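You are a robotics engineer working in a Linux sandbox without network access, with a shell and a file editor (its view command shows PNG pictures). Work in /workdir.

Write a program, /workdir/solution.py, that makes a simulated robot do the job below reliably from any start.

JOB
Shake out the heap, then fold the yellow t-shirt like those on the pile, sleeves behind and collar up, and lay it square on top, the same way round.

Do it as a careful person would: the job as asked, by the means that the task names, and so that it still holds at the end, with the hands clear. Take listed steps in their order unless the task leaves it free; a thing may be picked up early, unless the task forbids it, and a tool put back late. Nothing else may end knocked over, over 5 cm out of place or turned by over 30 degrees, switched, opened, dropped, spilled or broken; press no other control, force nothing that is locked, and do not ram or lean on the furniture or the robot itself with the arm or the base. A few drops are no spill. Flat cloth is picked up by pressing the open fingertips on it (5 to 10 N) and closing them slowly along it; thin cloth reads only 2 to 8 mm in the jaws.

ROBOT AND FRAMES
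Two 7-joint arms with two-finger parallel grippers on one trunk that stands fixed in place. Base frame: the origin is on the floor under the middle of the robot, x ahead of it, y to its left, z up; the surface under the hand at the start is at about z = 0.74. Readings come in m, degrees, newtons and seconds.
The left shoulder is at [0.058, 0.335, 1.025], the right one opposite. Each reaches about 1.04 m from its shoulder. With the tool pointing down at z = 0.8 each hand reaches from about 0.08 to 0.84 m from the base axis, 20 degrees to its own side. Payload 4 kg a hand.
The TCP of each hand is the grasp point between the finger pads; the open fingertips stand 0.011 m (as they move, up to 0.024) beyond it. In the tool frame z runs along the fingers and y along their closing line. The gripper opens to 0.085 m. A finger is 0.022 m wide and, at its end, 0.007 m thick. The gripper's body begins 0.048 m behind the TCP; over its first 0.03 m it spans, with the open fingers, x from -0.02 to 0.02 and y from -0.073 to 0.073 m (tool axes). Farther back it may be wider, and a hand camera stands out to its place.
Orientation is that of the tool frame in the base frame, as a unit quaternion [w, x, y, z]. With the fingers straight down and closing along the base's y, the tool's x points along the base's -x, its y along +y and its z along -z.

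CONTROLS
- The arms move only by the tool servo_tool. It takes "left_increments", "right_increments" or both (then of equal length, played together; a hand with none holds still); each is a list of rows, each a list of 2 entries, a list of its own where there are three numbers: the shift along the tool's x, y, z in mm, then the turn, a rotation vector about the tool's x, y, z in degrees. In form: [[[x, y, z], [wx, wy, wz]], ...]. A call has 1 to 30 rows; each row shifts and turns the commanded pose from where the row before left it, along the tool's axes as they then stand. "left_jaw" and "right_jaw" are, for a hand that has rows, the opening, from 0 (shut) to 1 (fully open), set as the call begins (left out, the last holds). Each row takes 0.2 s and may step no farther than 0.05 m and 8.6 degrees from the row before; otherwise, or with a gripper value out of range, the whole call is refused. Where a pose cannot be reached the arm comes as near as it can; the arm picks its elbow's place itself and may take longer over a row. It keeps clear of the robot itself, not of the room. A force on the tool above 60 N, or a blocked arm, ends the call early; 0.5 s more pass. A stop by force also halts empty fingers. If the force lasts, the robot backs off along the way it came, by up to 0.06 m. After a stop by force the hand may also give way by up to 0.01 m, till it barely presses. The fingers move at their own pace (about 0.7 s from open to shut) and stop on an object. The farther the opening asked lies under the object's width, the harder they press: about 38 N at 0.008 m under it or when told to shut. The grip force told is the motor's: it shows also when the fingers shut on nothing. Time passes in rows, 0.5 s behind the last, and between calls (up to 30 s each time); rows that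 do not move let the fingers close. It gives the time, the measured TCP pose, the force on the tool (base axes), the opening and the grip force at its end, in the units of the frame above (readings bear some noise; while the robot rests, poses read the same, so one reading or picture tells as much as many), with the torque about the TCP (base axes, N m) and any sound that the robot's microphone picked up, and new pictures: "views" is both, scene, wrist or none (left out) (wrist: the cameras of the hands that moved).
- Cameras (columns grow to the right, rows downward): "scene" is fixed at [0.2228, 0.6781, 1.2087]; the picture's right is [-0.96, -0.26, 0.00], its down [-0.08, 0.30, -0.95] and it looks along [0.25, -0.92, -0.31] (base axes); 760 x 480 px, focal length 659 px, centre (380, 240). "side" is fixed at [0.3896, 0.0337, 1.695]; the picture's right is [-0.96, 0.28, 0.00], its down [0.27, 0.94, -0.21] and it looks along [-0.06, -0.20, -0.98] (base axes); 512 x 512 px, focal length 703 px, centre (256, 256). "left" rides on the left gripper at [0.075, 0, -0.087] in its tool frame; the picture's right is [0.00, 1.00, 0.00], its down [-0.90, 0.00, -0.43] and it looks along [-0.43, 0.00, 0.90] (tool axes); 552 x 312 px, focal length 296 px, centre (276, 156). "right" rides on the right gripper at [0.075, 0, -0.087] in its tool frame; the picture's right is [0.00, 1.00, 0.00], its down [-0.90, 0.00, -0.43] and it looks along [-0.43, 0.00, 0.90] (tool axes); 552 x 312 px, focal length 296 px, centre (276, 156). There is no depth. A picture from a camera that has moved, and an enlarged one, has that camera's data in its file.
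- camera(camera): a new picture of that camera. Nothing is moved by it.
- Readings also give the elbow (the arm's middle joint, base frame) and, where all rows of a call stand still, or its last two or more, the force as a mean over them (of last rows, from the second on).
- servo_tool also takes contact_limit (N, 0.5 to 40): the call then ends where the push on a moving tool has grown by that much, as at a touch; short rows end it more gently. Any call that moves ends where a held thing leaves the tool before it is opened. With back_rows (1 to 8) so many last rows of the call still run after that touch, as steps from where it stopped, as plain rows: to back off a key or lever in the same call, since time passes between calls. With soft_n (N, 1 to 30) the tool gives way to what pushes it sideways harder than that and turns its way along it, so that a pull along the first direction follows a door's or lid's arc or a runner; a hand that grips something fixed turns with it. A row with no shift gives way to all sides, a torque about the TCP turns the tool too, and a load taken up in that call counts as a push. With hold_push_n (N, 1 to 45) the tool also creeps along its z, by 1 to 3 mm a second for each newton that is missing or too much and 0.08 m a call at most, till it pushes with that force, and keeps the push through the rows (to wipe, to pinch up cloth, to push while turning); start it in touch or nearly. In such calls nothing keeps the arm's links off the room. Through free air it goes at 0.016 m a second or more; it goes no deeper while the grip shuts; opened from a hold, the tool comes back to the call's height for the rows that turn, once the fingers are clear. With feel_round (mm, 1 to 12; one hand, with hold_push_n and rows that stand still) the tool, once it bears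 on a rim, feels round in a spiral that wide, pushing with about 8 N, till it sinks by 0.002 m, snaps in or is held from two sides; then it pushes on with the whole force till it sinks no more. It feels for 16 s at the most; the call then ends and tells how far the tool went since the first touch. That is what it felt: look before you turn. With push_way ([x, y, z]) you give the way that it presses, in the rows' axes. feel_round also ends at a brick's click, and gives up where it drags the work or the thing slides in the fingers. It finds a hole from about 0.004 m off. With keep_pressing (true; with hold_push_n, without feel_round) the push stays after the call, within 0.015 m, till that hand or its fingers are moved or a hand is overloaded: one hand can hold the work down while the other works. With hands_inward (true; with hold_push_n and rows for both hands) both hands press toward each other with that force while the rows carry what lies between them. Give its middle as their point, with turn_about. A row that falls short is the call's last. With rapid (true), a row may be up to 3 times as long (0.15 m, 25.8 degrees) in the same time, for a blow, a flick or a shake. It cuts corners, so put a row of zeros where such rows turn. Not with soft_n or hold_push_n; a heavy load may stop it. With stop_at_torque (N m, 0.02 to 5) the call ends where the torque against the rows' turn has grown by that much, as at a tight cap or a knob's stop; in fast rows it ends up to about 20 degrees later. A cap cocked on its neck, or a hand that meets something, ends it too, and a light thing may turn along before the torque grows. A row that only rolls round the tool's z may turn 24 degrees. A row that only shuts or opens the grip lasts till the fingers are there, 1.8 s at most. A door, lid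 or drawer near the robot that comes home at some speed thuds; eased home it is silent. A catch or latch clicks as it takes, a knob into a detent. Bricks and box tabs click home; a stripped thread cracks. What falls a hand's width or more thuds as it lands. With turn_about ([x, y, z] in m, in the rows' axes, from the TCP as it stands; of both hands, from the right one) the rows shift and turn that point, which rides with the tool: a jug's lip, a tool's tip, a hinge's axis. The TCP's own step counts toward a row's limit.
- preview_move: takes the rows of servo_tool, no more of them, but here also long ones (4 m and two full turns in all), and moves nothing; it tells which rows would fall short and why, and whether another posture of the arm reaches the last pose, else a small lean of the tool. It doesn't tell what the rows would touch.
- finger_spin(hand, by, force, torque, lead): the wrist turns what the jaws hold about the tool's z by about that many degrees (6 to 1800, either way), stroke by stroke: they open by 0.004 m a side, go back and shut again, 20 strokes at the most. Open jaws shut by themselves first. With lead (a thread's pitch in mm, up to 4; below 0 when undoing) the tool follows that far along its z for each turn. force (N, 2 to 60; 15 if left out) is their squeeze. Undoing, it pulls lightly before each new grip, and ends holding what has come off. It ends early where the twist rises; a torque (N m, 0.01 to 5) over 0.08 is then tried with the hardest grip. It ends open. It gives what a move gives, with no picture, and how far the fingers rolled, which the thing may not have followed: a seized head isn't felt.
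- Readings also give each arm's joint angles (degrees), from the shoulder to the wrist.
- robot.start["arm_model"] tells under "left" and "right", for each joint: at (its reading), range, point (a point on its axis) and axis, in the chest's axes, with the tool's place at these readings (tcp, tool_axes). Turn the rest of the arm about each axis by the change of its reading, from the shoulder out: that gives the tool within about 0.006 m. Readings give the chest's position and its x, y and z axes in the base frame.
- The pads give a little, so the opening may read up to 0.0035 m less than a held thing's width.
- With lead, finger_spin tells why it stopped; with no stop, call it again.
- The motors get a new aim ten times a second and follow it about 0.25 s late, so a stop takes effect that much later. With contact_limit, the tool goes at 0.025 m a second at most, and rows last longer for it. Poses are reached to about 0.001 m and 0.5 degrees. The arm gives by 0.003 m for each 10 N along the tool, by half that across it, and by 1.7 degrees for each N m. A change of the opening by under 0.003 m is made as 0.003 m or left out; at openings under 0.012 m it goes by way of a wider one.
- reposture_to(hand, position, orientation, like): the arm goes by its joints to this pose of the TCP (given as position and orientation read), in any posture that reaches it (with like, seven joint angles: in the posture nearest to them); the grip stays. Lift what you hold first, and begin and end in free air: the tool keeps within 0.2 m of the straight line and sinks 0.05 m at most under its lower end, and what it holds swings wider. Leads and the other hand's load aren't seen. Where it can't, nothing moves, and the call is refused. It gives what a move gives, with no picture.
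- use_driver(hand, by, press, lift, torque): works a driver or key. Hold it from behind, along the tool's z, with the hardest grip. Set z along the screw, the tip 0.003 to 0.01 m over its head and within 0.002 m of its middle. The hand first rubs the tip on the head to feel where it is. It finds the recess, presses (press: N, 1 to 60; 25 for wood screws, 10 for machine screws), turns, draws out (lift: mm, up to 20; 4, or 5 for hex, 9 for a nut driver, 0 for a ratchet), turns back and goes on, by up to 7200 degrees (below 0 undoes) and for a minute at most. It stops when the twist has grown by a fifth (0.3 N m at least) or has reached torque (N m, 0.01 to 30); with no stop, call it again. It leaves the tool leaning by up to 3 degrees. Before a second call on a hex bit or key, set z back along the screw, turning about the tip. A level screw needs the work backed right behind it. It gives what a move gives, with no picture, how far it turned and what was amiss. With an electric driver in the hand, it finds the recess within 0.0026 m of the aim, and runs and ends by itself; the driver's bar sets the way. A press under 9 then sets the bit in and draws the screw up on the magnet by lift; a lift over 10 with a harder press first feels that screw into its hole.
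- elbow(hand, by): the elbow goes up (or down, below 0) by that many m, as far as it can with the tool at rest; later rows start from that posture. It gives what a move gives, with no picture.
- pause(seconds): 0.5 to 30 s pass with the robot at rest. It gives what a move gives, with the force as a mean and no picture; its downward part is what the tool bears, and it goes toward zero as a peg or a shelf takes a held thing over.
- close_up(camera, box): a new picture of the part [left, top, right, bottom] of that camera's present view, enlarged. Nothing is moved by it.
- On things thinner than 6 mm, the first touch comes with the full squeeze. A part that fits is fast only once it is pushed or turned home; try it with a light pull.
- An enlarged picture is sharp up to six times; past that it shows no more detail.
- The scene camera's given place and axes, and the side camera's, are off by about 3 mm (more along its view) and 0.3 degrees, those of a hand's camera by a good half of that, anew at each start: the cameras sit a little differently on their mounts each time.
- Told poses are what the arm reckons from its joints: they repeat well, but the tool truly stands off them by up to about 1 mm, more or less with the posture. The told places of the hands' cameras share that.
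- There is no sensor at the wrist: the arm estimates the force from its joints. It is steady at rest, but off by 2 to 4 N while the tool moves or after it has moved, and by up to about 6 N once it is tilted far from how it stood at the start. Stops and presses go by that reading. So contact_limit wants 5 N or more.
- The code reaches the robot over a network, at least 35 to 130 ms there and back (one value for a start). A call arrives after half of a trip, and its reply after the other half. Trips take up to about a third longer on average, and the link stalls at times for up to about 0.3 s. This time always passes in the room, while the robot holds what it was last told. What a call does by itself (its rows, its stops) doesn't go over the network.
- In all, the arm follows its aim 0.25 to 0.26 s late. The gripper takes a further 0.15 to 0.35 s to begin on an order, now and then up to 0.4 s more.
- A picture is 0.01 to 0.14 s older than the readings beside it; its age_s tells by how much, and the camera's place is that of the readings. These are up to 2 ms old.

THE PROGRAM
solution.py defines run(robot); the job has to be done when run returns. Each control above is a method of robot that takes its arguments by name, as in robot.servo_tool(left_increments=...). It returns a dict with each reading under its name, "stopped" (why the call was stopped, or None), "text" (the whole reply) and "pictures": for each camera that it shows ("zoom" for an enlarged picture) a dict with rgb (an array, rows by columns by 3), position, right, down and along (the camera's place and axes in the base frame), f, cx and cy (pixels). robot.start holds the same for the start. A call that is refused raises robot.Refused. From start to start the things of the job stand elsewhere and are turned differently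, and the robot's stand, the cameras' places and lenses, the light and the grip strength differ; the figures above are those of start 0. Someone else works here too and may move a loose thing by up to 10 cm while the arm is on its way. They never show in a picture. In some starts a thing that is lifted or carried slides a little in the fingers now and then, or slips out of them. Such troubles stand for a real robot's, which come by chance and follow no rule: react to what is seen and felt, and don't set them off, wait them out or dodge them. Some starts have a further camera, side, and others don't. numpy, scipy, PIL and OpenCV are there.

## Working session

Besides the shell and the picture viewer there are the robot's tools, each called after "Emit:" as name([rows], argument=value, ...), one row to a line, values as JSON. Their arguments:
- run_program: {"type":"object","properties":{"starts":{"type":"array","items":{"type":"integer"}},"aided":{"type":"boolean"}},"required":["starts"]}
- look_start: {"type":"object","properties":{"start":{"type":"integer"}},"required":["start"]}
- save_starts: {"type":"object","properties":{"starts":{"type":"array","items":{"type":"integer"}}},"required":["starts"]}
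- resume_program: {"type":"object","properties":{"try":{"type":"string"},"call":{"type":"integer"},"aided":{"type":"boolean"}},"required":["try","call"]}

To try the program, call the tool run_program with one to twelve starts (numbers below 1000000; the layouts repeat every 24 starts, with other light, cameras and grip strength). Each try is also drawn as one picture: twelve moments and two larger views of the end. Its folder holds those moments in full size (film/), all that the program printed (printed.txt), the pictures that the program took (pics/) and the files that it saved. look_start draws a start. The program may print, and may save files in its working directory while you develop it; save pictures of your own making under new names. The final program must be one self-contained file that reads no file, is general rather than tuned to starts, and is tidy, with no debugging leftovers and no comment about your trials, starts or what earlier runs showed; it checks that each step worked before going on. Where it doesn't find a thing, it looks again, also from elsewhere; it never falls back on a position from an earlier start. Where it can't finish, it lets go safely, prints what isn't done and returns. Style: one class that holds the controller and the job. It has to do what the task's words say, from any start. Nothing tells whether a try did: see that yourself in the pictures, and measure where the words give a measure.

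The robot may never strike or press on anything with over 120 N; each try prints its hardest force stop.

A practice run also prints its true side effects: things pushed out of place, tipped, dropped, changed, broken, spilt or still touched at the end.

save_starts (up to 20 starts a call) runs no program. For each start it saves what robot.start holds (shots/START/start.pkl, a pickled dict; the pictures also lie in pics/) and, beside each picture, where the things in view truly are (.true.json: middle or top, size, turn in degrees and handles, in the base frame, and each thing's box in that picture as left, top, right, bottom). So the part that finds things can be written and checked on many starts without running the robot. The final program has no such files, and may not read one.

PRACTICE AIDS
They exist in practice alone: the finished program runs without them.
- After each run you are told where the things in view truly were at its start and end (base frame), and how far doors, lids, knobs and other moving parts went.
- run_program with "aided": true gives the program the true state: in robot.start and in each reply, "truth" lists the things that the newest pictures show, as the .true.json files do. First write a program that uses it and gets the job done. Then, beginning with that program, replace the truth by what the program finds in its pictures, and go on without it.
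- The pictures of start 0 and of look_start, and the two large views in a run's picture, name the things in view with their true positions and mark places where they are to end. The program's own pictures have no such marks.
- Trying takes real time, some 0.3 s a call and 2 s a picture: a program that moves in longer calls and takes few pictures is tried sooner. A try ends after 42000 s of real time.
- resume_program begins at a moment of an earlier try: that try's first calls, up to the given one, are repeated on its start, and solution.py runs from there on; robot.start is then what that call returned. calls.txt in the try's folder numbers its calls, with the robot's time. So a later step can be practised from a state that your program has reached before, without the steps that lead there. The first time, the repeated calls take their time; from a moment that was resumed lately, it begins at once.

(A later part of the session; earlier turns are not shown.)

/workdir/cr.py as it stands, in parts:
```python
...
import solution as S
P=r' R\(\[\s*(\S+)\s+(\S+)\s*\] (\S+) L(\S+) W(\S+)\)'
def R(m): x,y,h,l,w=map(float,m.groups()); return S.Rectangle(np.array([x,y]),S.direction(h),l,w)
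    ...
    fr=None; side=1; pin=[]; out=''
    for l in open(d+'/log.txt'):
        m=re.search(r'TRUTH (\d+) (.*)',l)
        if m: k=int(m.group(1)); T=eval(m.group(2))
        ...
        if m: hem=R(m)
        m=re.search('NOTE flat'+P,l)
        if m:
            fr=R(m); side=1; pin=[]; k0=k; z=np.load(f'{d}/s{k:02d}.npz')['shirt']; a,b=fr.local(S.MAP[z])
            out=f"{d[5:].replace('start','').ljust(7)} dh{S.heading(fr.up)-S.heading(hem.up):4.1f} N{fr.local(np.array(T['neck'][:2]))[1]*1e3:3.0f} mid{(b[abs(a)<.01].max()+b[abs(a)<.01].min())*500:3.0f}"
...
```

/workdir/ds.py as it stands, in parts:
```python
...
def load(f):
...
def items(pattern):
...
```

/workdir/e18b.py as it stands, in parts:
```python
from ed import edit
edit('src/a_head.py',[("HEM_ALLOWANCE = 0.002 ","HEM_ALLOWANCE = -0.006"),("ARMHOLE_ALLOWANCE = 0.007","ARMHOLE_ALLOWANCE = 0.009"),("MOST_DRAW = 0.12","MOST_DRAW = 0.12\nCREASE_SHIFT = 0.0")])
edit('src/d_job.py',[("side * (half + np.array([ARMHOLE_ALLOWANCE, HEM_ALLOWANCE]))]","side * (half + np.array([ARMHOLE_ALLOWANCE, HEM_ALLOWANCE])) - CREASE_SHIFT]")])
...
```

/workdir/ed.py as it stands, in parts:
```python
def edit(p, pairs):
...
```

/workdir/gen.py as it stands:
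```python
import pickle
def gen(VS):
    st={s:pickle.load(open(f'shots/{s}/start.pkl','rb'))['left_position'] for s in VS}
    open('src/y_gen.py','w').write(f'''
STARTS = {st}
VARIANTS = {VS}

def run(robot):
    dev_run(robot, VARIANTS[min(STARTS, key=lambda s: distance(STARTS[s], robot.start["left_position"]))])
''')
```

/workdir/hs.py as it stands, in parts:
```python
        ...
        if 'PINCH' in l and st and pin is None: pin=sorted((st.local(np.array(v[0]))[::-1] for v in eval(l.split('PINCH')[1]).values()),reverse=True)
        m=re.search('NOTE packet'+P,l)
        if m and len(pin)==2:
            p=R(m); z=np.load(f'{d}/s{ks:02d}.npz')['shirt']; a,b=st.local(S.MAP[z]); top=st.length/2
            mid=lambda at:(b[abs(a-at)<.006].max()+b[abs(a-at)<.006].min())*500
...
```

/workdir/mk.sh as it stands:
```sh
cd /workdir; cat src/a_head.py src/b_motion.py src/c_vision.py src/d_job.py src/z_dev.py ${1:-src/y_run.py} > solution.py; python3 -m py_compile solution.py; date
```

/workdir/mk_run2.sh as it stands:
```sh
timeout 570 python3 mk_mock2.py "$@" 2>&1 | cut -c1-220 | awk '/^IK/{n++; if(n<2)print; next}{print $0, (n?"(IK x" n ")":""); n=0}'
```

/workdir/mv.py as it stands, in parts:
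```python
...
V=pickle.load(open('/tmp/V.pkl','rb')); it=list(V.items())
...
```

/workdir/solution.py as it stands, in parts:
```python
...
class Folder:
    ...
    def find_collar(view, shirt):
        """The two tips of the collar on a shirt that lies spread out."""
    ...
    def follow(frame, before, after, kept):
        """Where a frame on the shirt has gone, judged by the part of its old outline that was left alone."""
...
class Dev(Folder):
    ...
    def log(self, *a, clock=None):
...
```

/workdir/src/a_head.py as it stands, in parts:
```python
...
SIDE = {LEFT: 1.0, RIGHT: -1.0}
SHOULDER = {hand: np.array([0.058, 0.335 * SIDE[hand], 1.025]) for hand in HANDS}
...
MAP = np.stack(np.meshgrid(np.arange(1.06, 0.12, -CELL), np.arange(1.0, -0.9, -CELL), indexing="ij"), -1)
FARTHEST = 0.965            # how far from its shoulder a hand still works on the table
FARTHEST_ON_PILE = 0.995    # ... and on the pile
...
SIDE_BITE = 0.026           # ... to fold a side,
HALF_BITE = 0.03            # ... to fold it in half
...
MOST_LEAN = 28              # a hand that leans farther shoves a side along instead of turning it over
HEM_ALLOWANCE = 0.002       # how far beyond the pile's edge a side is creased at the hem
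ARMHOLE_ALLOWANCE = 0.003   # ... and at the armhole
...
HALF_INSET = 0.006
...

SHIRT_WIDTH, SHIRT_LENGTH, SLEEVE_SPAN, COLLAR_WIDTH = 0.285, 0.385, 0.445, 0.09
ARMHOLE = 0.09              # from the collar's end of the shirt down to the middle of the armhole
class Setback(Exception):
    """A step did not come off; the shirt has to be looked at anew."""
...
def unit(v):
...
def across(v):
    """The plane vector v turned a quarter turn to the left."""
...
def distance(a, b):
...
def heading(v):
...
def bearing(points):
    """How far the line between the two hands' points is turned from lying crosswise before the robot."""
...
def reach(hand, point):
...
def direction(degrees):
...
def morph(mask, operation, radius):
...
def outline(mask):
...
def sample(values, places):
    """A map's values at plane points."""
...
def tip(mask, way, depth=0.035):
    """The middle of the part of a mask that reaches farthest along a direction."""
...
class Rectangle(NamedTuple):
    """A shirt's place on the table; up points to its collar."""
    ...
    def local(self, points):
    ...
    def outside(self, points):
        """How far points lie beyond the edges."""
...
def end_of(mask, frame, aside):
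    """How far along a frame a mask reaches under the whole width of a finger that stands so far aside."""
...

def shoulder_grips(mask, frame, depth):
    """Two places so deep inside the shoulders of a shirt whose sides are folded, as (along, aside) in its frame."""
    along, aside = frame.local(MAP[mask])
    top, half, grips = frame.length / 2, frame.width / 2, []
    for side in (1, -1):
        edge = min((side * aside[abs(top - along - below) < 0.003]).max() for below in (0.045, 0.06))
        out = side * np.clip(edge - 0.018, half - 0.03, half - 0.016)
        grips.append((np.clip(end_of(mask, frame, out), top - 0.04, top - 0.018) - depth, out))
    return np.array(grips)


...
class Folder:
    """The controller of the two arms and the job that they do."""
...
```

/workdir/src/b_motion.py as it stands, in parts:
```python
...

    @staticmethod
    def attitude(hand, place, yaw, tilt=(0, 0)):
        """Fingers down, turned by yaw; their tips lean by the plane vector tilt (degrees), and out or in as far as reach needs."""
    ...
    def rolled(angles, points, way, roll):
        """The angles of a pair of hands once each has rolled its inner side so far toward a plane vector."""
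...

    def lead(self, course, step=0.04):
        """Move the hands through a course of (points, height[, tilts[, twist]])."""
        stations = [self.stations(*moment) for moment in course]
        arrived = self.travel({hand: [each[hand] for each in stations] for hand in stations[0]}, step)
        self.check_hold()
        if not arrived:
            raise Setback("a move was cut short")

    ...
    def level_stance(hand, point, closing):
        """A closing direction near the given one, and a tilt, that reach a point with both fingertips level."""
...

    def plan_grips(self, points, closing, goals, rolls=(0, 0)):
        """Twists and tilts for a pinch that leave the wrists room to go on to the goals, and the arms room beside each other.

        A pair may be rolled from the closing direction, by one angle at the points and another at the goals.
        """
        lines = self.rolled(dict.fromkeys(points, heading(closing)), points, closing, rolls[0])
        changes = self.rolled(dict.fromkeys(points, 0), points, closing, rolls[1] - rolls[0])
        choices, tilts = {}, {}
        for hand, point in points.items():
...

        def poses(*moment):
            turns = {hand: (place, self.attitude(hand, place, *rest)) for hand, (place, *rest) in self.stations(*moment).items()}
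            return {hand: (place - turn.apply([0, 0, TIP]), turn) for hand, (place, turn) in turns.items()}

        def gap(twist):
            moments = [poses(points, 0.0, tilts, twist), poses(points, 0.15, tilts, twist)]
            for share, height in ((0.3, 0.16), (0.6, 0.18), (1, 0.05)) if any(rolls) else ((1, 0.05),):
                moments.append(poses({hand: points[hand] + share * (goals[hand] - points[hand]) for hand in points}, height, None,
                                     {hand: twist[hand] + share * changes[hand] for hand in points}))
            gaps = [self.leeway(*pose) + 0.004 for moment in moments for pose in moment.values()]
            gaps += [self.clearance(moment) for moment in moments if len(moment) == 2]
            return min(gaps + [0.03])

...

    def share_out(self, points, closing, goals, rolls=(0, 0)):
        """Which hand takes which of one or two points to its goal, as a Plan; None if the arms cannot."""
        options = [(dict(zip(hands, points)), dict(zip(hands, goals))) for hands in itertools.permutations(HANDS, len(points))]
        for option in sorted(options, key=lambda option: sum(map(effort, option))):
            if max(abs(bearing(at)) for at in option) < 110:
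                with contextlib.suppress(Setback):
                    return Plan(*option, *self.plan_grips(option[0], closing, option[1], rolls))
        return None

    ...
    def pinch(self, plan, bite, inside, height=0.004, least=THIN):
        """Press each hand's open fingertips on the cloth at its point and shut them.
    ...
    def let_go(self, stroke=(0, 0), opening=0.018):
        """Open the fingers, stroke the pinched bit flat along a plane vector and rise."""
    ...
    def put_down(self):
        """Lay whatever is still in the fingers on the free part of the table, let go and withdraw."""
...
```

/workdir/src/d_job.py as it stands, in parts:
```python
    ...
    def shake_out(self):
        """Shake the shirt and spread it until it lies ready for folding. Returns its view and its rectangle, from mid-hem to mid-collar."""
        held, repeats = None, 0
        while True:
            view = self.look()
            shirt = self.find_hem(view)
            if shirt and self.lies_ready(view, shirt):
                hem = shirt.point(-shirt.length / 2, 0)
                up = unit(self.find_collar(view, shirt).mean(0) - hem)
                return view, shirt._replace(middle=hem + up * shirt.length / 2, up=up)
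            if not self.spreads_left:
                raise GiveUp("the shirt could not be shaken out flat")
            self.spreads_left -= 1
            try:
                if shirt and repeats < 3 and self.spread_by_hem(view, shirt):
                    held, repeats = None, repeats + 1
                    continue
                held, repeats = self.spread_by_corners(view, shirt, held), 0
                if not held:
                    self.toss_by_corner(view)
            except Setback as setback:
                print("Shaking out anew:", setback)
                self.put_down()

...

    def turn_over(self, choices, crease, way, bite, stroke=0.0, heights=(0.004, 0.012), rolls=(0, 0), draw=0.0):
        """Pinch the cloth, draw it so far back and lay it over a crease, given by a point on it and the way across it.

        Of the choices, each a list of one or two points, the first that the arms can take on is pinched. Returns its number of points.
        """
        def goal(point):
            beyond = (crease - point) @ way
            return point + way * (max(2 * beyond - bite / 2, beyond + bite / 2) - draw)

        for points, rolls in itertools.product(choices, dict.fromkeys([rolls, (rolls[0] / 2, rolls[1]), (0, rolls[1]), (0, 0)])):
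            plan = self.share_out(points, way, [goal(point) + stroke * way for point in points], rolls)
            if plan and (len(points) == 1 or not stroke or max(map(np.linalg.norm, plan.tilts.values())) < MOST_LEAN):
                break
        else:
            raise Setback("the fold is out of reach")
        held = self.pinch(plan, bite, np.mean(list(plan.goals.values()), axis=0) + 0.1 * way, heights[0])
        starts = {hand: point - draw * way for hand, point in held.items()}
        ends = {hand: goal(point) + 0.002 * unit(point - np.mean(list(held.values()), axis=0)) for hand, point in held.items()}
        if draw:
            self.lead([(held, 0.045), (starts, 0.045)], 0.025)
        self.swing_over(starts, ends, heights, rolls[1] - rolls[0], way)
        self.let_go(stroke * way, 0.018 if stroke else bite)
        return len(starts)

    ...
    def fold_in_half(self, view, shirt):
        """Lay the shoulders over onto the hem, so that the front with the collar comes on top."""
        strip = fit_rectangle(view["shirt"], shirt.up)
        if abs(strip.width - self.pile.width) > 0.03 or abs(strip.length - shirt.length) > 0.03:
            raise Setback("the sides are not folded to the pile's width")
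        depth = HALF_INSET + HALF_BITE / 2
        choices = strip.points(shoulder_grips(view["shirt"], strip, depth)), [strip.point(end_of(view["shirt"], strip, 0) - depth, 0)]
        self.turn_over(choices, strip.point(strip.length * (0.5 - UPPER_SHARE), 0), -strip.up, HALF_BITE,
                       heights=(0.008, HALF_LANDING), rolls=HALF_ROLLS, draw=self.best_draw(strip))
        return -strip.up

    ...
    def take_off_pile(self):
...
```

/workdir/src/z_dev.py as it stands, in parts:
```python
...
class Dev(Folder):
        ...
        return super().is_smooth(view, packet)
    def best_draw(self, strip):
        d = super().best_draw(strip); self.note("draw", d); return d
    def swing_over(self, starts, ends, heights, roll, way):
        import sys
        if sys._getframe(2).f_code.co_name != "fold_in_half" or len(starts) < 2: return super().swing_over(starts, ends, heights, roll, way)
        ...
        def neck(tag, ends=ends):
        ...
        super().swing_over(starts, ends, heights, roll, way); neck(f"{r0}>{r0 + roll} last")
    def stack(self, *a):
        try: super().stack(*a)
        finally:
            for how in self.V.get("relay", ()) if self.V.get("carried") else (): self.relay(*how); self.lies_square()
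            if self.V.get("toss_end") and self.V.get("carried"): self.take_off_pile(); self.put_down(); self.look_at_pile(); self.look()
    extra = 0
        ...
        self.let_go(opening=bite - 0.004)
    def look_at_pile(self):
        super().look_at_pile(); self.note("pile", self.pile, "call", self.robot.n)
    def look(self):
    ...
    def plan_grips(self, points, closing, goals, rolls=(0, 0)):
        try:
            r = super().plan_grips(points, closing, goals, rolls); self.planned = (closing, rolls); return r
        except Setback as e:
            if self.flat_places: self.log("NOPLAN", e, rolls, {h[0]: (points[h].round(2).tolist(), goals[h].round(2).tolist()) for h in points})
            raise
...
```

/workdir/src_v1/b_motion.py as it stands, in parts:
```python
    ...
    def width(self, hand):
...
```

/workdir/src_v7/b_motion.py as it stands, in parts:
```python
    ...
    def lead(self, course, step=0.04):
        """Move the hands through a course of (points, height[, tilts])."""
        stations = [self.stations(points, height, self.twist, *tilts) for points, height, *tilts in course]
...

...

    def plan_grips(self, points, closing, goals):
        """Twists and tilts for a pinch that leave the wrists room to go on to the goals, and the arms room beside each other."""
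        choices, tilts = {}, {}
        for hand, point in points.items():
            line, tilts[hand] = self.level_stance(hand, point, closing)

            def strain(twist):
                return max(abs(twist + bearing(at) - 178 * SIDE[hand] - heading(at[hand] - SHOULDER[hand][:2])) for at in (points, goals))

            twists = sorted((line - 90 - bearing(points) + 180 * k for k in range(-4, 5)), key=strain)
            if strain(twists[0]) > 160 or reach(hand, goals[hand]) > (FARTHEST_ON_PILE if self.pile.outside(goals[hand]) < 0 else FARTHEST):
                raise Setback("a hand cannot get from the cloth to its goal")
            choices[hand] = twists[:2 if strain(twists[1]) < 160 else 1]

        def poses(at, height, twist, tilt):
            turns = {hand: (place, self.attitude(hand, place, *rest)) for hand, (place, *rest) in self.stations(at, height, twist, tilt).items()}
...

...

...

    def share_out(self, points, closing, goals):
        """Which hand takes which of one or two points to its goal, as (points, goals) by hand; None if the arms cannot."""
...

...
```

View /workdir/v/m.png

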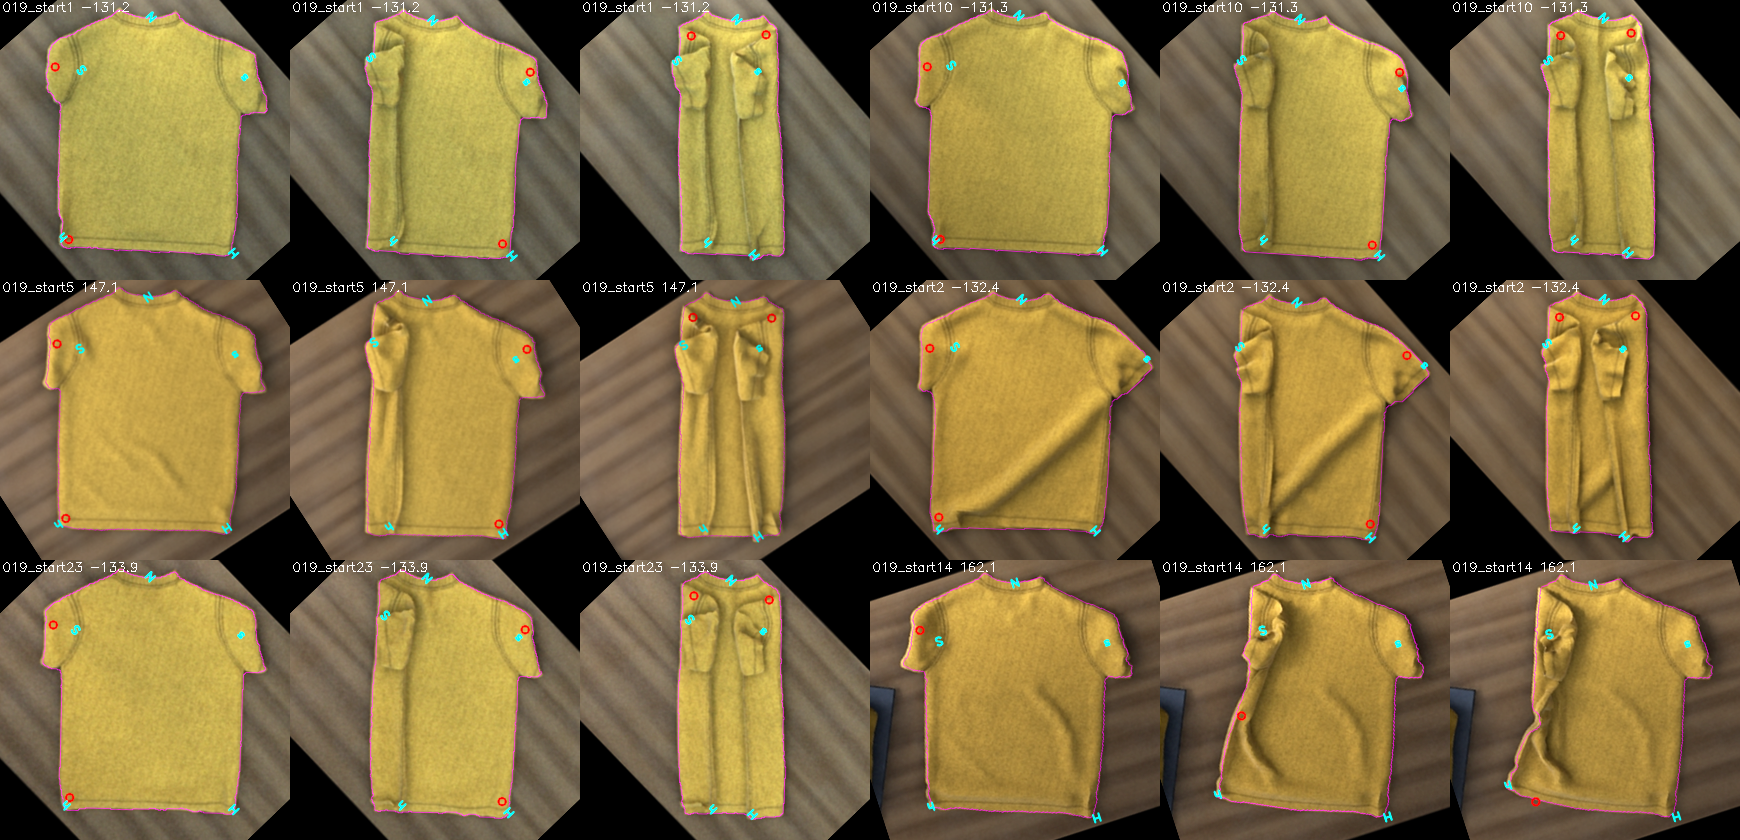

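```bash
cd /workdir; python3 cr.py '018_*'; grep -n "ALLOWANCE =\|SLEEVE_GRIP =\|SIDE_STROKE =" src_v10/a_head.py; grep -h variant runs/018_*/log.txt | cut -c1-200
cat > tl.py <<'E'
"""tilts of collar and hem vs. print turn: tl.py glob"""
import sys,glob,re,numpy as np,cv2
import solution as S
P=r' R\(\[\s*(\S+)\s+(\S+)\s*\] (\S+) L(\S+) W(\S+)\)'
def R(m): x,y,h,l,w=map(float,m.groups()); return S.Rectangle(np.array([x,y]),S.direction(h),l,w)
rows=[]; cells=[]
for g in sys.argv[1:]:
  for d in sorted(glob.glob('runs/'+g)):
    st=None
    for l in open(d+'/log.txt'):
        m=re.search(r'TRUTH (\d+) (.*)',l)
        if m: k=int(m.group(1)); T=eval(m.group(2))
        m=re.search('NOTE flat'+P,l)
        if m: fl=R(m); kf=k
        m=re.search('strip'+P,l)
        if m: st=R(m); ks=k; Ns=np.array(T['neck'][:2])
        m=re.search('NOTE packet'+P,l)
        if m:
            p=R(m); z=np.load(f'{d}/s{ks:02d}.npz')['shirt']; a,b=st.local(S.outline(z))
            o=np.zeros((130,300,3),np.uint8); im=cv2.imread(f'{d}/s{ks:02d}.png'); M=cv2.getRotationMatrix2D((270.,270.),-S.heading(st.up),1.3); M[:,2]+=np.array([150,280])-270
            o=cv2.warpAffine(im,M,(300,200)); o=np.clip(o*min(2.0,215/np.percentile(o[...,2],97)),0,255).astype(np.uint8); cv2.putText(o,d[5:],(2,11),0,.42,(255,255,255),1); cells.append(o)
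            zf=np.load(f'{d}/s{kf:02d}.npz')['shirt']; cf=np.array(fl.local(S.Folder.find_collar({'shirt':zf},fl))); cs=np.array(st.local(S.Folder.find_collar({'shirt':z},st)))
            e=(abs(b)<.065)&(a<-.15); th=np.degrees(np.polyfit(b[e],a[e],1)[0])
            af,bf=fl.local(S.outline(zf)); sh=[np.mean(af[(af>.1)&(abs(s*bf-.085)<.02)]) for s in (1,-1)]
            z=np.load(f'{d}/s{k:02d}.npz'); A,B=p.local(S.MAP[S.morph(z['blue'],cv2.MORPH_OPEN,.004)]); bs=np.arange(B.min()+.012,B.max()-.012,.004); lo=[A[abs(B-c)<.003].min() for c in bs]
            c=(S.heading(p.up)-S.heading(st.up))%360-180; wt=-np.degrees(np.polyfit(bs,lo,1)[0])
            v=[np.degrees(np.arctan2(cf[0,0]-cf[0,1],cf[1,0]-cf[1,1])),np.degrees((sh[0]-sh[1])/.17),np.degrees(np.arctan2(cs[0,0]-cs[0,1],cs[1,0]-cs[1,1])),(cs[1,0]-cs[1,1])*1e3,cs[1].mean()*1e3,st.local(Ns)[1]*1e3,th,c,wt,(B.max()+B.min())*500]
            rows.append(v); print(d[5:].replace('start','').ljust(7),'%4.0f'%S.heading(st.up),' '.join('%5.1f'%x for x in v))
names='fcol fsh scol cw cmid N hem cs wt wav'.split(); print(' '*12,' '.join(n.rjust(5)[:5] for n in names)); X=np.array(rows); print('mean'.ljust(12),' '.join('%5.1f'%x for x in X.mean(0)))
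C=np.corrcoef(X.T)
for i in (-3,-2,-1): print(('corr '+names[i]).ljust(12),' '.join('%5.2f'%x for x in C[i]))
cells+=[cells[0]*0]*(-len(cells)%5); cv2.imwrite('v/m.png',np.vstack([np.hstack(cells[i:i+5]) for i in range(0,len(cells),5)]))
E
python3 tl.py '018_*' '019_*'
```

```text
018_0   dh 2.4 N -5 mid -7 | 1r at 150 edge  96  94  89  89  82 N -1> -7 | 1r at 161 edge  95  96  90  91  78 N-14> -5
018_10  dh 0.9 N  4 mid -2 | 1r at 159 edge  82  81  81  83  75 N  7>  4 | 2r at 156 edge  98  99  97 100 100 N -2>  2
018_12  dh 1.3 N  2 mid -1 | 1r at 160 edge  84  84  85  84  82 N  2> -1 | 3r at 154 edge  82  97  97 100  92 N -4> -1
018_14  dh 1.3 N -4 mid -2 | 2l at 150 edge  82  82  84  91  92 N -3> -5 | 3l at 165 edge  83  95  94  94  91 N -9> -5
018_15  dh 3.7 N  3 mid -4 | 1r at 154 edge  80  79  78  78  71 N  5>  1 | 2r at 171 edge  94  96  98 101 101 N -4>  1
018_22  dh 2.1 N -3 mid -7 | 2r at 141 edge  75  93  95  84  73 N  1> -1 | 1r at 167 edge  84  84  84  86  84 N -3>-10
018_3   dh 2.2 N  3 mid -5 | 1r at 155 edge  90  90  86  88  82 N  5>  1 | 1r at 163 edge  97  94  93  93  91 N  1>  2
018_4   dh 0.7 N -3 mid -7 | 2r at 144 edge  87  95  83  88  85 N -1> -3 | 2r at 158 edge  92  91  91  91  88 N -9>-13
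018_5   dh 1.5 N -3 mid -4 | 2l at 147 edge  96  98  96  95  89 N -3> -5 | 1l at 171 edge  80  85  83  84  73 N -7> -6
018_7   dh 0.0 N -1 mid -2 | 1r at 151 edge  92  90  87  88  79 N  2> -0 | 1r at 160 edge  90  87  84  85  82 N -2>  0
40:HEM_ALLOWANCE = -0.006      # how far beyond the pile's edge a side is creased at the hem
41:ARMHOLE_ALLOWANCE = 0.009   # ... and at the armhole
42:SIDE_STROKE = 0.012         # how far the opened fingers stroke a folded side flat
44:SLEEVE_GRIP = 0.017         # how far beyond the body a sleeve is pinched at the most
[    0   0.0] NOTE variant {'attempts': 1, 'SLEEVE_GRIP': 0.017, 'HALF_ROLLS': (0, 0), 'CREASE_SHIFT': 0, 'relay': [(0, 0)]}
[    0   0.0] NOTE variant {'attempts': 1, 'SLEEVE_GRIP': 0.042, 'HALF_ROLLS': (0, 0), 'CREASE_SHIFT': 0.007, 'relay': [(0, 14)]}
[    0   0.0] NOTE variant {'attempts': 1, 'SLEEVE_GRIP': 0.017, 'HALF_ROLLS': (0, 40), 'CREASE_SHIFT': 0.007, 'relay': [(0, 0)]}
[    0   0.0] NOTE variant {'attempts': 1, 'SLEEVE_GRIP': 0.042, 'HALF_ROLLS': (0, 0), 'CREASE_SHIFT': 0.007, 'relay': [(0, 14)]}
[    0   0.0] NOTE variant {'attempts': 1, 'SLEEVE_GRIP': 0.042, 'HALF_ROLLS': (0, 40), 'CREASE_SHIFT': 0.007, 'relay': [(0.02, 0)]}
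[    0   0.0] NOTE variant {'attempts': 1, 'SLEEVE_GRIP': 0.042, 'HALF_ROLLS': (0, 0), 'CREASE_SHIFT': 0.007, 'relay': [(0, 0)]}
[    0   0.0] NOTE variant {'attempts': 1, 'SLEEVE_GRIP': 0.042, 'HALF_ROLLS': (0, 0), 'CREASE_SHIFT': 0, 'relay': [(0, 14)]}
[    0   0.0] NOTE variant {'attempts': 1, 'SLEEVE_GRIP': 0.042, 'HALF_ROLLS': (0, 0), 'CREASE_SHIFT': 0, 'relay': [(0.02, 0)]}
[    0   0.0] NOTE variant {'attempts': 1, 'SLEEVE_GRIP': 0.017, 'HALF_ROLLS': (0, 40), 'CREASE_SHIFT': 0, 'relay': [(0, 14)]}
[    0   0.0] NOTE variant {'attempts': 1, 'SLEEVE_GRIP': 0.042, 'HALF_ROLLS': (0, 0), 'CREASE_SHIFT': 0, 'relay': [(0.02, 0)]}
[    0   0.0] NOTE variant {'attempts': 1, 'SLEEVE_GRIP': 0.042, 'HALF_ROLLS': (0, 40), 'CREASE_SHIFT': 0, 'relay': [(0, 0)]}
[    0   0.0] NOTE variant {'attempts': 1, 'SLEEVE_GRIP': 0.017, 'HALF_ROLLS': (0, 0), 'CREASE_SHIFT': 0.007, 'relay': [(0.02, 0)]}
018_0   -133   2.7   2.3   2.6  91.8  -2.2  -3.9   2.1   2.6   2.2   6.3
018_10  -135   0.8   2.4   3.7  90.5   8.1   6.8  -0.3   2.3   1.1  -3.3
018_12  -133   2.7   3.6   5.2  77.6   8.5   0.5   0.8   5.5   4.8  -8.3
018_14   162   3.9   4.1   3.7  92.3   4.6  -1.7  -1.2   9.2  16.4  18.2
018_15  -131   1.8   3.4   4.3  90.3   6.7   5.8   4.2  -3.3  11.2 -10.8
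018_22  -128   2.1   2.1   6.6  85.7 -13.5 -13.0   1.1   2.8   5.9   7.3
018_3   -142   3.3   3.4   5.3  80.6  -1.4   2.4   1.3   3.2   6.0   3.1
018_4   -140   1.4   1.3   3.6  87.0 -11.4 -12.4   1.8   2.7  -1.2  11.4
018_5    146   2.2   1.5   3.1  89.9  -7.4 -10.2   1.2   4.7   5.8  13.9
018_7   -142   0.8   0.8   1.1  92.8  -5.1  -4.9   0.6  -0.6   5.1   0.1
019_1   -129   2.9   3.4   7.1  88.4 -16.1 -19.9   5.2   1.5   3.7  16.6
019_10  -129   3.7   3.4   6.9  82.9 -13.7 -12.8   7.0  -3.4  16.2   6.4
019_15  -132   4.8   3.1   5.9  94.4  -5.3  -7.3   3.8   1.7   6.1   3.6
019_16  -142   2.8   3.2   5.3  87.8  -8.0  -4.0   1.8   4.2   6.8   7.1
019_2   -131   1.6   1.0   3.8  84.7 -12.9 -15.1   7.2  -2.5   0.0  12.5
019_20  -133   3.6   3.2   4.5  88.9   4.6   3.4   2.8   4.7   5.7   4.2
019_23  -134   2.9   3.9   4.2  83.3  -0.9  -2.8   4.2  -0.2  -4.2  -5.9
019_5    148   2.9   1.8   4.9  92.5  -7.0  -9.5   1.5   6.4   6.2  17.8
019_6   -136   2.8   2.8   0.9  87.7   2.3   2.9   1.9   4.6  -1.6  12.0
              fcol   fsh  scol    cw  cmid     N   hem    cs    wt   wav
mean           2.6   2.7   4.3  87.8  -3.7  -5.0   2.5   2.4   5.1   5.9
corr cs       0.30  0.17 -0.12  0.15  0.31  0.20 -0.75  1.00  0.07  0.42
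corr wt       0.40  0.36  0.37  0.14  0.03  0.01 -0.03  0.07  1.00  0.10
corr wav      0.21 -0.26  0.01  0.30 -0.56 -0.60 -0.02  0.42  0.10  1.00
```

View /workdir/v/m.png

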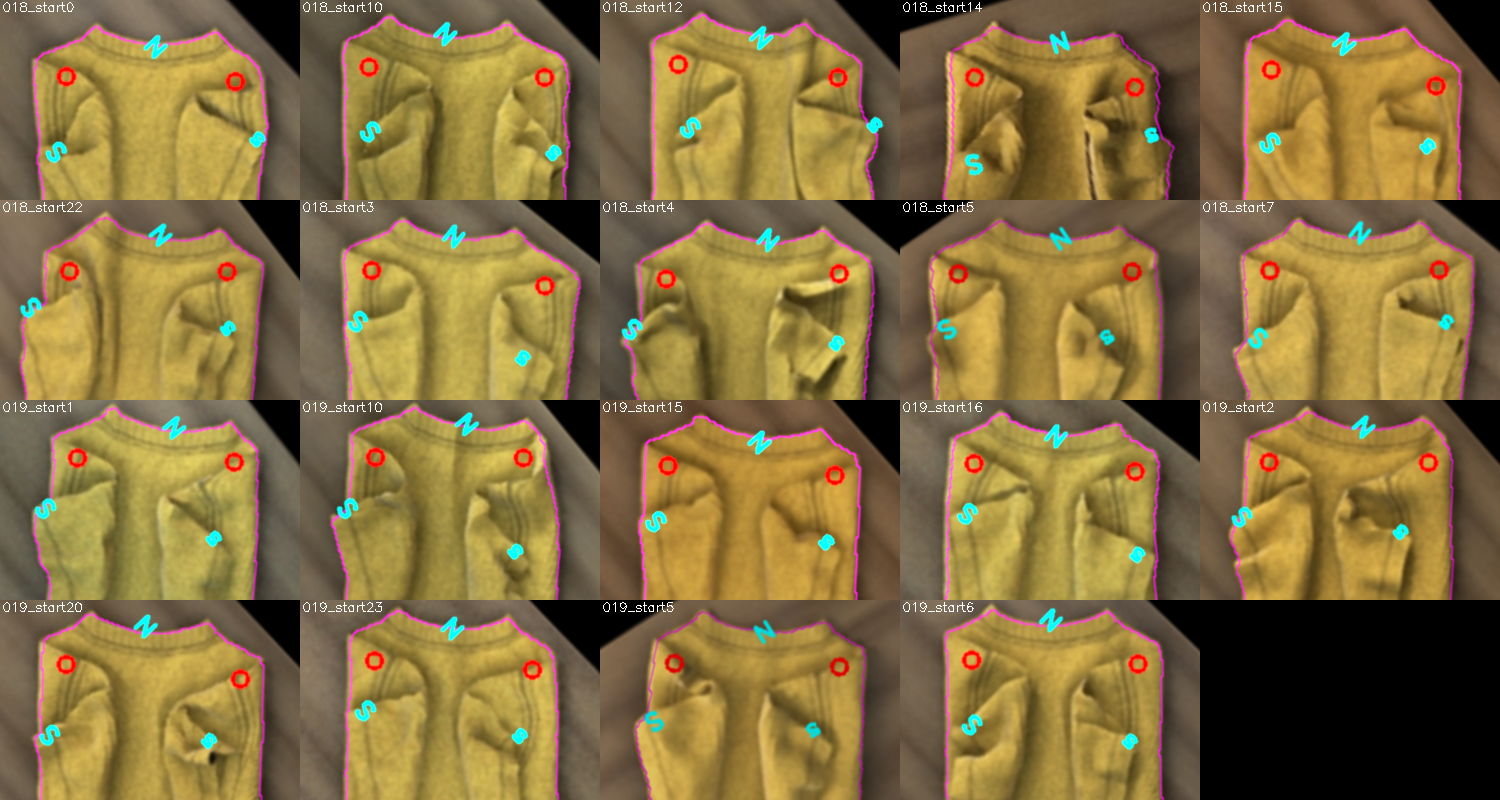

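```bash
cd /workdir; rm -rf src_v11; cp -r src src_v11; python3 - <<'E'
from ed import edit
edit('src/a_head.py',[
(('HEM_ALLOWANCE = 0.002','SHIRT_WIDTH, SHIRT_LENGTH'),'''HEM_ALLOWANCE = -0.003      # how far beyond the pile's edge a side is creased at the hem
ARMHOLE_ALLOWANCE = 0.007   # ... and at the armhole
MOST_EXCESS = 0.017         # what sticks out farther than this beyond the pile's edge is folded in once more
SLEEVE_GRIP = 0.022         # how far beyond the body a sleeve is pinched at the most
SIDE_STROKE = 0.012         # how far the opened fingers stroke a folded side flat
SHOULDER_INSET = 0.006      # how far inside the edge of a shoulder the outer finger stands
MOST_DRAW = 0.12            # how far the shirt may be drawn along by its shoulders before it is folded in half
UPPER_SHARE = 0.53          # the share of the shirt's length that shows on top when it is folded
DRAG = 0.025                # how far the folded shirt is drawn along as it is laid on the pile
TILT_GAIN = 1.0

'''),
])
E
grep -n "SHIRT_WIDTH, SHIRT_LENGTH" -B3 src/a_head.py; cat ed.py
```

```text
49-DRAG = 0.025                # how far the folded shirt is drawn along as it is laid on the pile
50-TILT_GAIN = 1.0
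51-
52:SHIRT_WIDTH, SHIRT_LENGTH, SLEEVE_SPAN, COLLAR_WIDTH = 0.285, 0.385, 0.445, 0.09
def edit(p, pairs):
    s=open(p).read()
    for a,b in pairs:
        if isinstance(a,tuple):
            i=s.index(a[0]); j=s.index(a[1],i) if a[1] else len(s); s=s[:i]+b+s[j:]
        else:
            assert s.count(a)==1,(p,a,s.count(a)); s=s.replace(a,b)
    open(p,'w').write(s)
```

```bash
cd /workdir; python3 - <<'E'
from ed import edit
edit('src/b_motion.py',[
(('    @staticmethod\n    def rolled(','    def lead('),''),
(('    def plan_grips(','        def poses(*moment)'),'''    def plan_grips(self, points, closing, goals):
        """Twists and tilts for a pinch that leave the wrists room to go on to the goals, and the arms room beside each other."""
        choices, tilts = {}, {}
        for hand, point in points.items():
            line, tilts[hand] = self.level_stance(hand, point, closing)

            def strain(twist):
                return max(abs(twist + bearing(at) - 178 * SIDE[hand] - heading(at[hand] - SHOULDER[hand][:2])) for at in (points, goals))

            twists = sorted((line - 90 - bearing(points) + 180 * k for k in range(-4, 5)), key=strain)
            if strain(twists[0]) > 160 or reach(hand, goals[hand]) > (FARTHEST_ON_PILE if self.pile.outside(goals[hand]) < 0 else FARTHEST):
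                raise Setback("a hand cannot get from the cloth to its goal")
            choices[hand] = twists[:2 if strain(twists[1]) < 160 else 1]

'''),
(('            moments = [poses(points, 0.0','            gaps = [self.leeway'),'''            moments = [poses(points, 0.0, tilts, twist), poses(points, 0.15, tilts, twist), poses(goals, 0.05, None, twist)]
'''),
('def share_out(self, points, closing, goals, rolls=(0, 0)):','def share_out(self, points, closing, goals):'),
('closing, option[1], rolls))','closing, option[1]))'),
('course of (points, height[, tilts[, twist]])','course of (points, height[, tilts])'),
])
edit('src/d_job.py',[
(('    def turn_over(','    def best_draw('),'''    def turn_over(self, choices, crease, way, bite, heights, stroke=0.0, draw=0.0, most_lean=90):
        """Pinch the cloth, draw it so far back and lay it along a way over a crease, given by two points on it.

        Of the choices, each a list of one or two points, the first that the arms can take on is pinched. Returns its number of points.
        """
        normal = across(crease[1] - crease[0])

        def goal(point):
            beyond = (crease[0] - point) @ normal / (way @ normal)
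            return point + way * (max(2 * beyond - bite / 2, beyond + bite / 2) - draw)

        for points in choices:
            plan = self.share_out(points, way, [goal(point) + stroke * way for point in points])
            if plan and (len(points) == 1 or max(map(np.linalg.norm, plan.tilts.values())) < most_lean):
                break
        else:
            raise Setback("the fold is out of reach")
        held = self.pinch(plan, bite, np.mean(list(plan.goals.values()), axis=0) + 0.1 * way, heights[0])
        starts = {hand: point - draw * way for hand, point in held.items()}
        ends = {hand: goal(point) + 0.002 * unit(point - np.mean(list(held.values()), axis=0)) for hand, point in held.items()}
        if draw:
            self.lead([(held, 0.045), (starts, 0.045)], 0.025)
        self.swing_over(starts, ends, heights)
        self.let_go(stroke * way, 0.018 if stroke else bite)
        return len(starts)

    def swing_over(self, starts, ends, heights):
        """Lead the hands through half a circle, from the first of two heights to the second."""
        radius = {hand: distance(starts[hand], ends[hand]) / 2 for hand in starts}
        self.lead([({hand: starts[hand] + (ends[hand] - starts[hand]) * (1 - np.cos(np.pi * share)) / 2 for hand in starts},
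                    {hand: np.interp(share, (0, 1), heights) + 0.95 * radius[hand] * np.sin(np.pi * share) for hand in starts})
                   for share in np.linspace(0, 1, 7 + int(max(radius.values()) / 0.025))[1:]])

    def fold_side(self, view, shirt, side):
        """Fold one side onto the back by the sleeve and the hem's corner, then whatever still sticks out beyond the pile's width."""
        half, folded = self.pile.width / 2, 0
        crease = np.array([(shirt.length / 2 - ARMHOLE, half + ARMHOLE_ALLOWANCE), (0.018 - shirt.length / 2, half + HEM_ALLOWANCE)]) * (1, side)
        for tries_left in range(4, -1, -1):
            outward = side * across(shirt.up)
            if folded < 2:
                points = side_grips(view["shirt"], shirt, side)[folded:]
            elif ((MAP[view["shirt"]] - shirt.middle) @ outward).max() > half + MOST_EXCESS:
                points = [tip(view["shirt"], outward, 0.006) - outward * (SIDE_BITE / 2 - 0.002)]
            else:
                return view, shirt
            if not tries_left:
                break
            high, low = shirt.points(crease)
            try:
                folded += self.turn_over([points, points[:1]], (high, low), -side * across(unit(high - low)), SIDE_BITE, (0.004, 0.012),
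                                         stroke=SIDE_STROKE, most_lean=MOST_LEAN)
            except Setback as setback:
                print("Looking at the side anew:", setback)
                self.let_go()
            before, view = view, self.look()
            shirt = self.follow(shirt, before["shirt"], view["shirt"], lambda along, aside: side * aside < 0.06)
        raise Setback("a side does not stay folded")

'''),
(('        depth = HALF_INSET','        return -strip.up'),'''        depth = SHOULDER_INSET + HALF_BITE / 2
        choices = strip.points(shoulder_grips(view["shirt"], strip, depth)), [strip.point(end_of(view["shirt"], strip, 0) - depth, 0)]
        left, right = self.find_collar(view, strip)
        slant = TILT_GAIN * np.clip((left - right) @ strip.up / COLLAR_WIDTH, -0.11, 0.11)
        crease = [strip.point(strip.length * (0.5 - UPPER_SHARE) + slant * aside, aside) for aside in (0.1, -0.1)]
        self.turn_over(choices, crease, -strip.up, HALF_BITE, (0.008, 0.02), draw=self.best_draw(strip))
'''),
('''"""Lay the shoulders over onto the hem, so that the front with the collar comes on top."""''','''"""Lay the shoulders over onto the hem, so that the front with the collar comes on top; the crease runs parallel to the collar."""'''),
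('''                return view, shirt._replace(middle=hem + up * shirt.length / 2, up=up)
''','''                shirt = shirt._replace(middle=hem + up * shirt.length / 2, up=up)
                along, aside = shirt.local(MAP[view["shirt"]])
                return view, shirt._replace(middle=shirt.point(0, aside[abs(along) < 0.02].mean() / 2))
'''),
])
edit('src/a_head.py',[
('def shoulder_grips(','''def side_grips(mask, frame, side):
    """The two points by which a side of a shirt that lies spread out is folded: on the sleeve and in the hem's corner."""
    along, aside = frame.local(MAP[mask])
    corner, _ = frame.local(tip(mask, unit(side * across(frame.up) - frame.up), 0.006))
    return [frame.point(at, side * min((side * aside[abs(along - at) < 0.008]).max() - SIDE_BITE / 2, frame.width / 2 + SLEEVE_GRIP))
            for at in (frame.length / 2 - ARMHOLE, corner + 0.012)]


def shoulder_grips('''),
])
edit('src/z_dev.py',[
(('    def swing_over(','    def stack('),''),
(('    def stack(','    def look_at_pile('),'''    def stack(self, *a):
        try: super().stack(*a)
        finally:
            if self.V.get("toss_end") and self.V.get("carried"): self.take_off_pile(); self.put_down(); self.look_at_pile(); self.look()
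'''),
('def plan_grips(self, points, closing, goals, rolls=(0, 0)):','def plan_grips(self, points, closing, goals):'),
('super().plan_grips(points, closing, goals, rolls); self.planned = (closing, rolls)','super().plan_grips(points, closing, goals); self.planned = (closing,)'),
('self.log("NOPLAN", e, rolls, ','self.log("NOPLAN", e, '),
])
E
sh mk.sh; cat > t19.py <<'E'
import sys,glob,re,numpy as np,cv2
import solution as S
P=r' R\(\[\s*(\S+)\s+(\S+)\s*\] (\S+) L(\S+) W(\S+)\)'
def R(m): x,y,h,l,w=map(float,m.groups()); return S.Rectangle(np.array([x,y]),S.direction(h),l,w)
cells=[]
for d in sorted(glob.glob('runs/019_*')+glob.glob('runs/018_*')):
    for l in open(d+'/log.txt'):
        m=re.search(r'TRUTH (\d+) ',l)
        if m: k=int(m.group(1))
        m=re.search('NOTE flat'+P,l)
        if m:
            fl=R(m)
            for kk in ([k,k+1] if d.endswith('019_start14') else [k]):
                z=np.load(f'{d}/s{kk:02d}.npz')['shirt']
                a,b=np.meshgrid(np.arange(.22,-.23,-.002),np.arange(.24,-.24,-.002),indexing='ij')
                im=cv2.cvtColor((S.sample(z.astype(float),fl.point(a[...,None],b[...,None]))*150).astype(np.uint8),cv2.COLOR_GRAY2BGR)
                for s in (1,-1):
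                    for p in S.side_grips(z,fl,s):
                        al,asd=fl.local(p); cv2.rectangle(im,(int((.24-asd-.013)/.002),int((.22-al-.011)/.002)),(int((.24-asd+.013)/.002),int((.22-al+.011)/.002)),(0,0,255),1)
                cv2.putText(im,d[5:],(2,11),0,.42,(255,255,255),1); cells.append(im)
cells+=[cells[0]*0]*(-len(cells)%7); cv2.imwrite('v/m.png',np.vstack([np.hstack(cells[i:i+7]) for i in range(0,len(cells),7)]))
E
python3 t19.py; cat mk_run.sh; cat mv.py
```

```text
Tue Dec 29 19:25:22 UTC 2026
timeout 570 python3 mk_mock.py "$@" 2>&1 | cut -c1-220 | awk '/^IK/{n++; if(n<2)print; next}{print $0, (n?"(IK x" n ")":""); n=0}'
import pickle,subprocess,os
V=pickle.load(open('/tmp/V.pkl','rb')); it=list(V.items())
for a,b in zip(it[::2],it[1::2]):
    ps=[subprocess.Popen(['sh',f,str(s)],env=dict(os.environ,V=repr(v)),cwd='/workdir') for f,(s,v) in (('mk_run.sh',a),('mk_run2.sh',b))]
    [p.wait() for p in ps]
```

View /workdir/v/m.png

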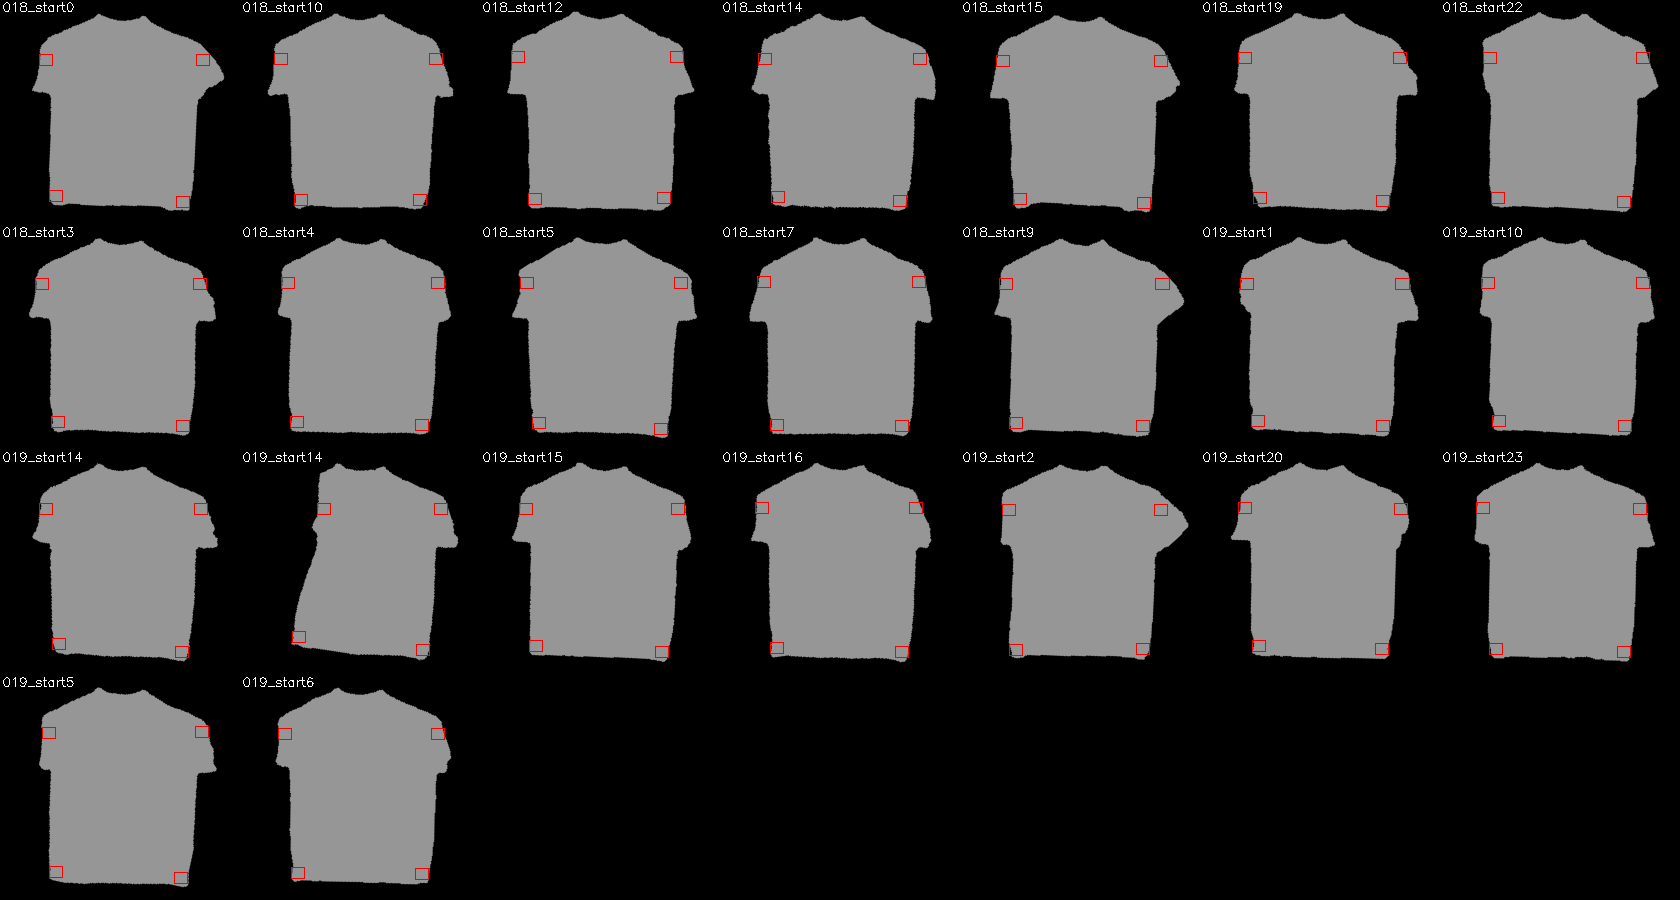

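```bash
cd /workdir; python3 - <<'E'
import pickle
from gen import gen
V={s:{'attempts':1,'spreads':6} for s in (14,21,8,1,10,5,2,13,18,11,17,9)}
gen(V); pickle.dump(V,open('/tmp/V.pkl','wb'))
E
sh mk.sh; timeout 575 python3 mv.py 2>&1 | tail -40
```

```text
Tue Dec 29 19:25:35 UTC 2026
14                                                                                       ~~~~~~~~~~~~^^^^^^^^^ 
KeyError: "local variable ''marks'' is not defined" 
 67 160 4 gap 0.005 (2, 'right') wall -0.041 2 0:0/-60:45 30:45/0:6 0:0 BY None draw None 1 
21                                                                                       ~~~~~~~~~~~~^^^^^^^^^ 
KeyError: "local variable ''marks'' is not defined" 
 68 -135 14 gap 0.042 (1, 'left') wall -0.022 2 0:0/0:0 0:0/0:0 0:0/0:0 BY None draw None 0 
1                                                                                       ~~~~~~~~~~~~^^^^^^^^^ 
KeyError: "local variable ''marks'' is not defined" 
 68 -135 13 gap 0.042 (1, 'left') wall -0.02 2 0:0/0:0 0:0/0:0 0:0/0:0 BY None draw None 0 
8                                                                                       ~~~~~~~~~~~~^^^^^^^^^ 
KeyError: "local variable ''marks'' is not defined" 
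 68 -135 4 gap 0.024 (1, 'right') wall -0.048 1 0:0/0:3 0:0/0:0 0:0/0:15 BY None draw None 0 
5                                                                                       ~~~~~~~~~~~~^^^^^^^^^ 
KeyError: "local variable ''marks'' is not defined" 
 67 145 12 gap 0.015 (1, 'right') wall -0.056 1 0:12/0:0 0:0/0:0 0:0/0:0 BY None draw None 0 
10                                                                                       ~~~~~~~~~~~~^^^^^^^^^ 
KeyError: "local variable ''marks'' is not defined" 
 68 -135 7 gap 0.032 (1, 'right') wall -0.04 1 0:0/0:0 0:0/0:0 0:0/0:0 BY None draw None 0 
13                                                                                       ~~~~~~~~~~~~^^^^^^^^^ 
KeyError: "local variable ''marks'' is not defined" 
 68 -135 14 gap 0.019 (1, 'right') wall -0.016 2 0:0/0:0 0:0/0:0 0:0/0:0 BY None draw None 0 
2                                                                                       ~~~~~~~~~~~~^^^^^^^^^ 
KeyError: "local variable ''marks'' is not defined" 
 68 -135 11 gap 0.035 (1, 'right') wall -0.047 1 0:0/0:0 0:0/0:0 0:0/0:12 BY None draw None 0 
18                                                                                       ~~~~~~~~~~~~^^^^^^^^^ 
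KeyError: "local variable ''marks'' is not defined" 
 68 -135 5 gap 0.014 (1, 'right') wall -0.047 1 0:0/0:0 0:0/0:0 0:0/0:12 BY None draw None 0 
11                                                                                       ~~~~~~~~~~~~^^^^^^^^^ 
KeyError: "local variable ''marks'' is not defined" 
 68 -135 14 gap 0.032 (1, 'right') wall -0.025 2 0:0/0:0 0:0/0:0 0:0/0:0 BY None draw None 0 
17                                                                                       ~~~~~~~~~~~~^^^^^^^^^ 
KeyError: "local variable ''marks'' is not defined" 
 68 -135 3 gap 0.029 (1, 'right') wall -0.027 1 0:0/0:0 0:0/0:0 0:0/0:0 BY None draw None 0 
9                                                                                       ~~~~~~~~~~~~^^^^^^^^^ 
KeyError: "local variable ''marks'' is not defined" 
 67 -135 12 gap 0.032 (1, 'right') wall -0.013 3 0:0/0:0 0:0/0:0 0:0/0:18 BY None draw None 0 
```

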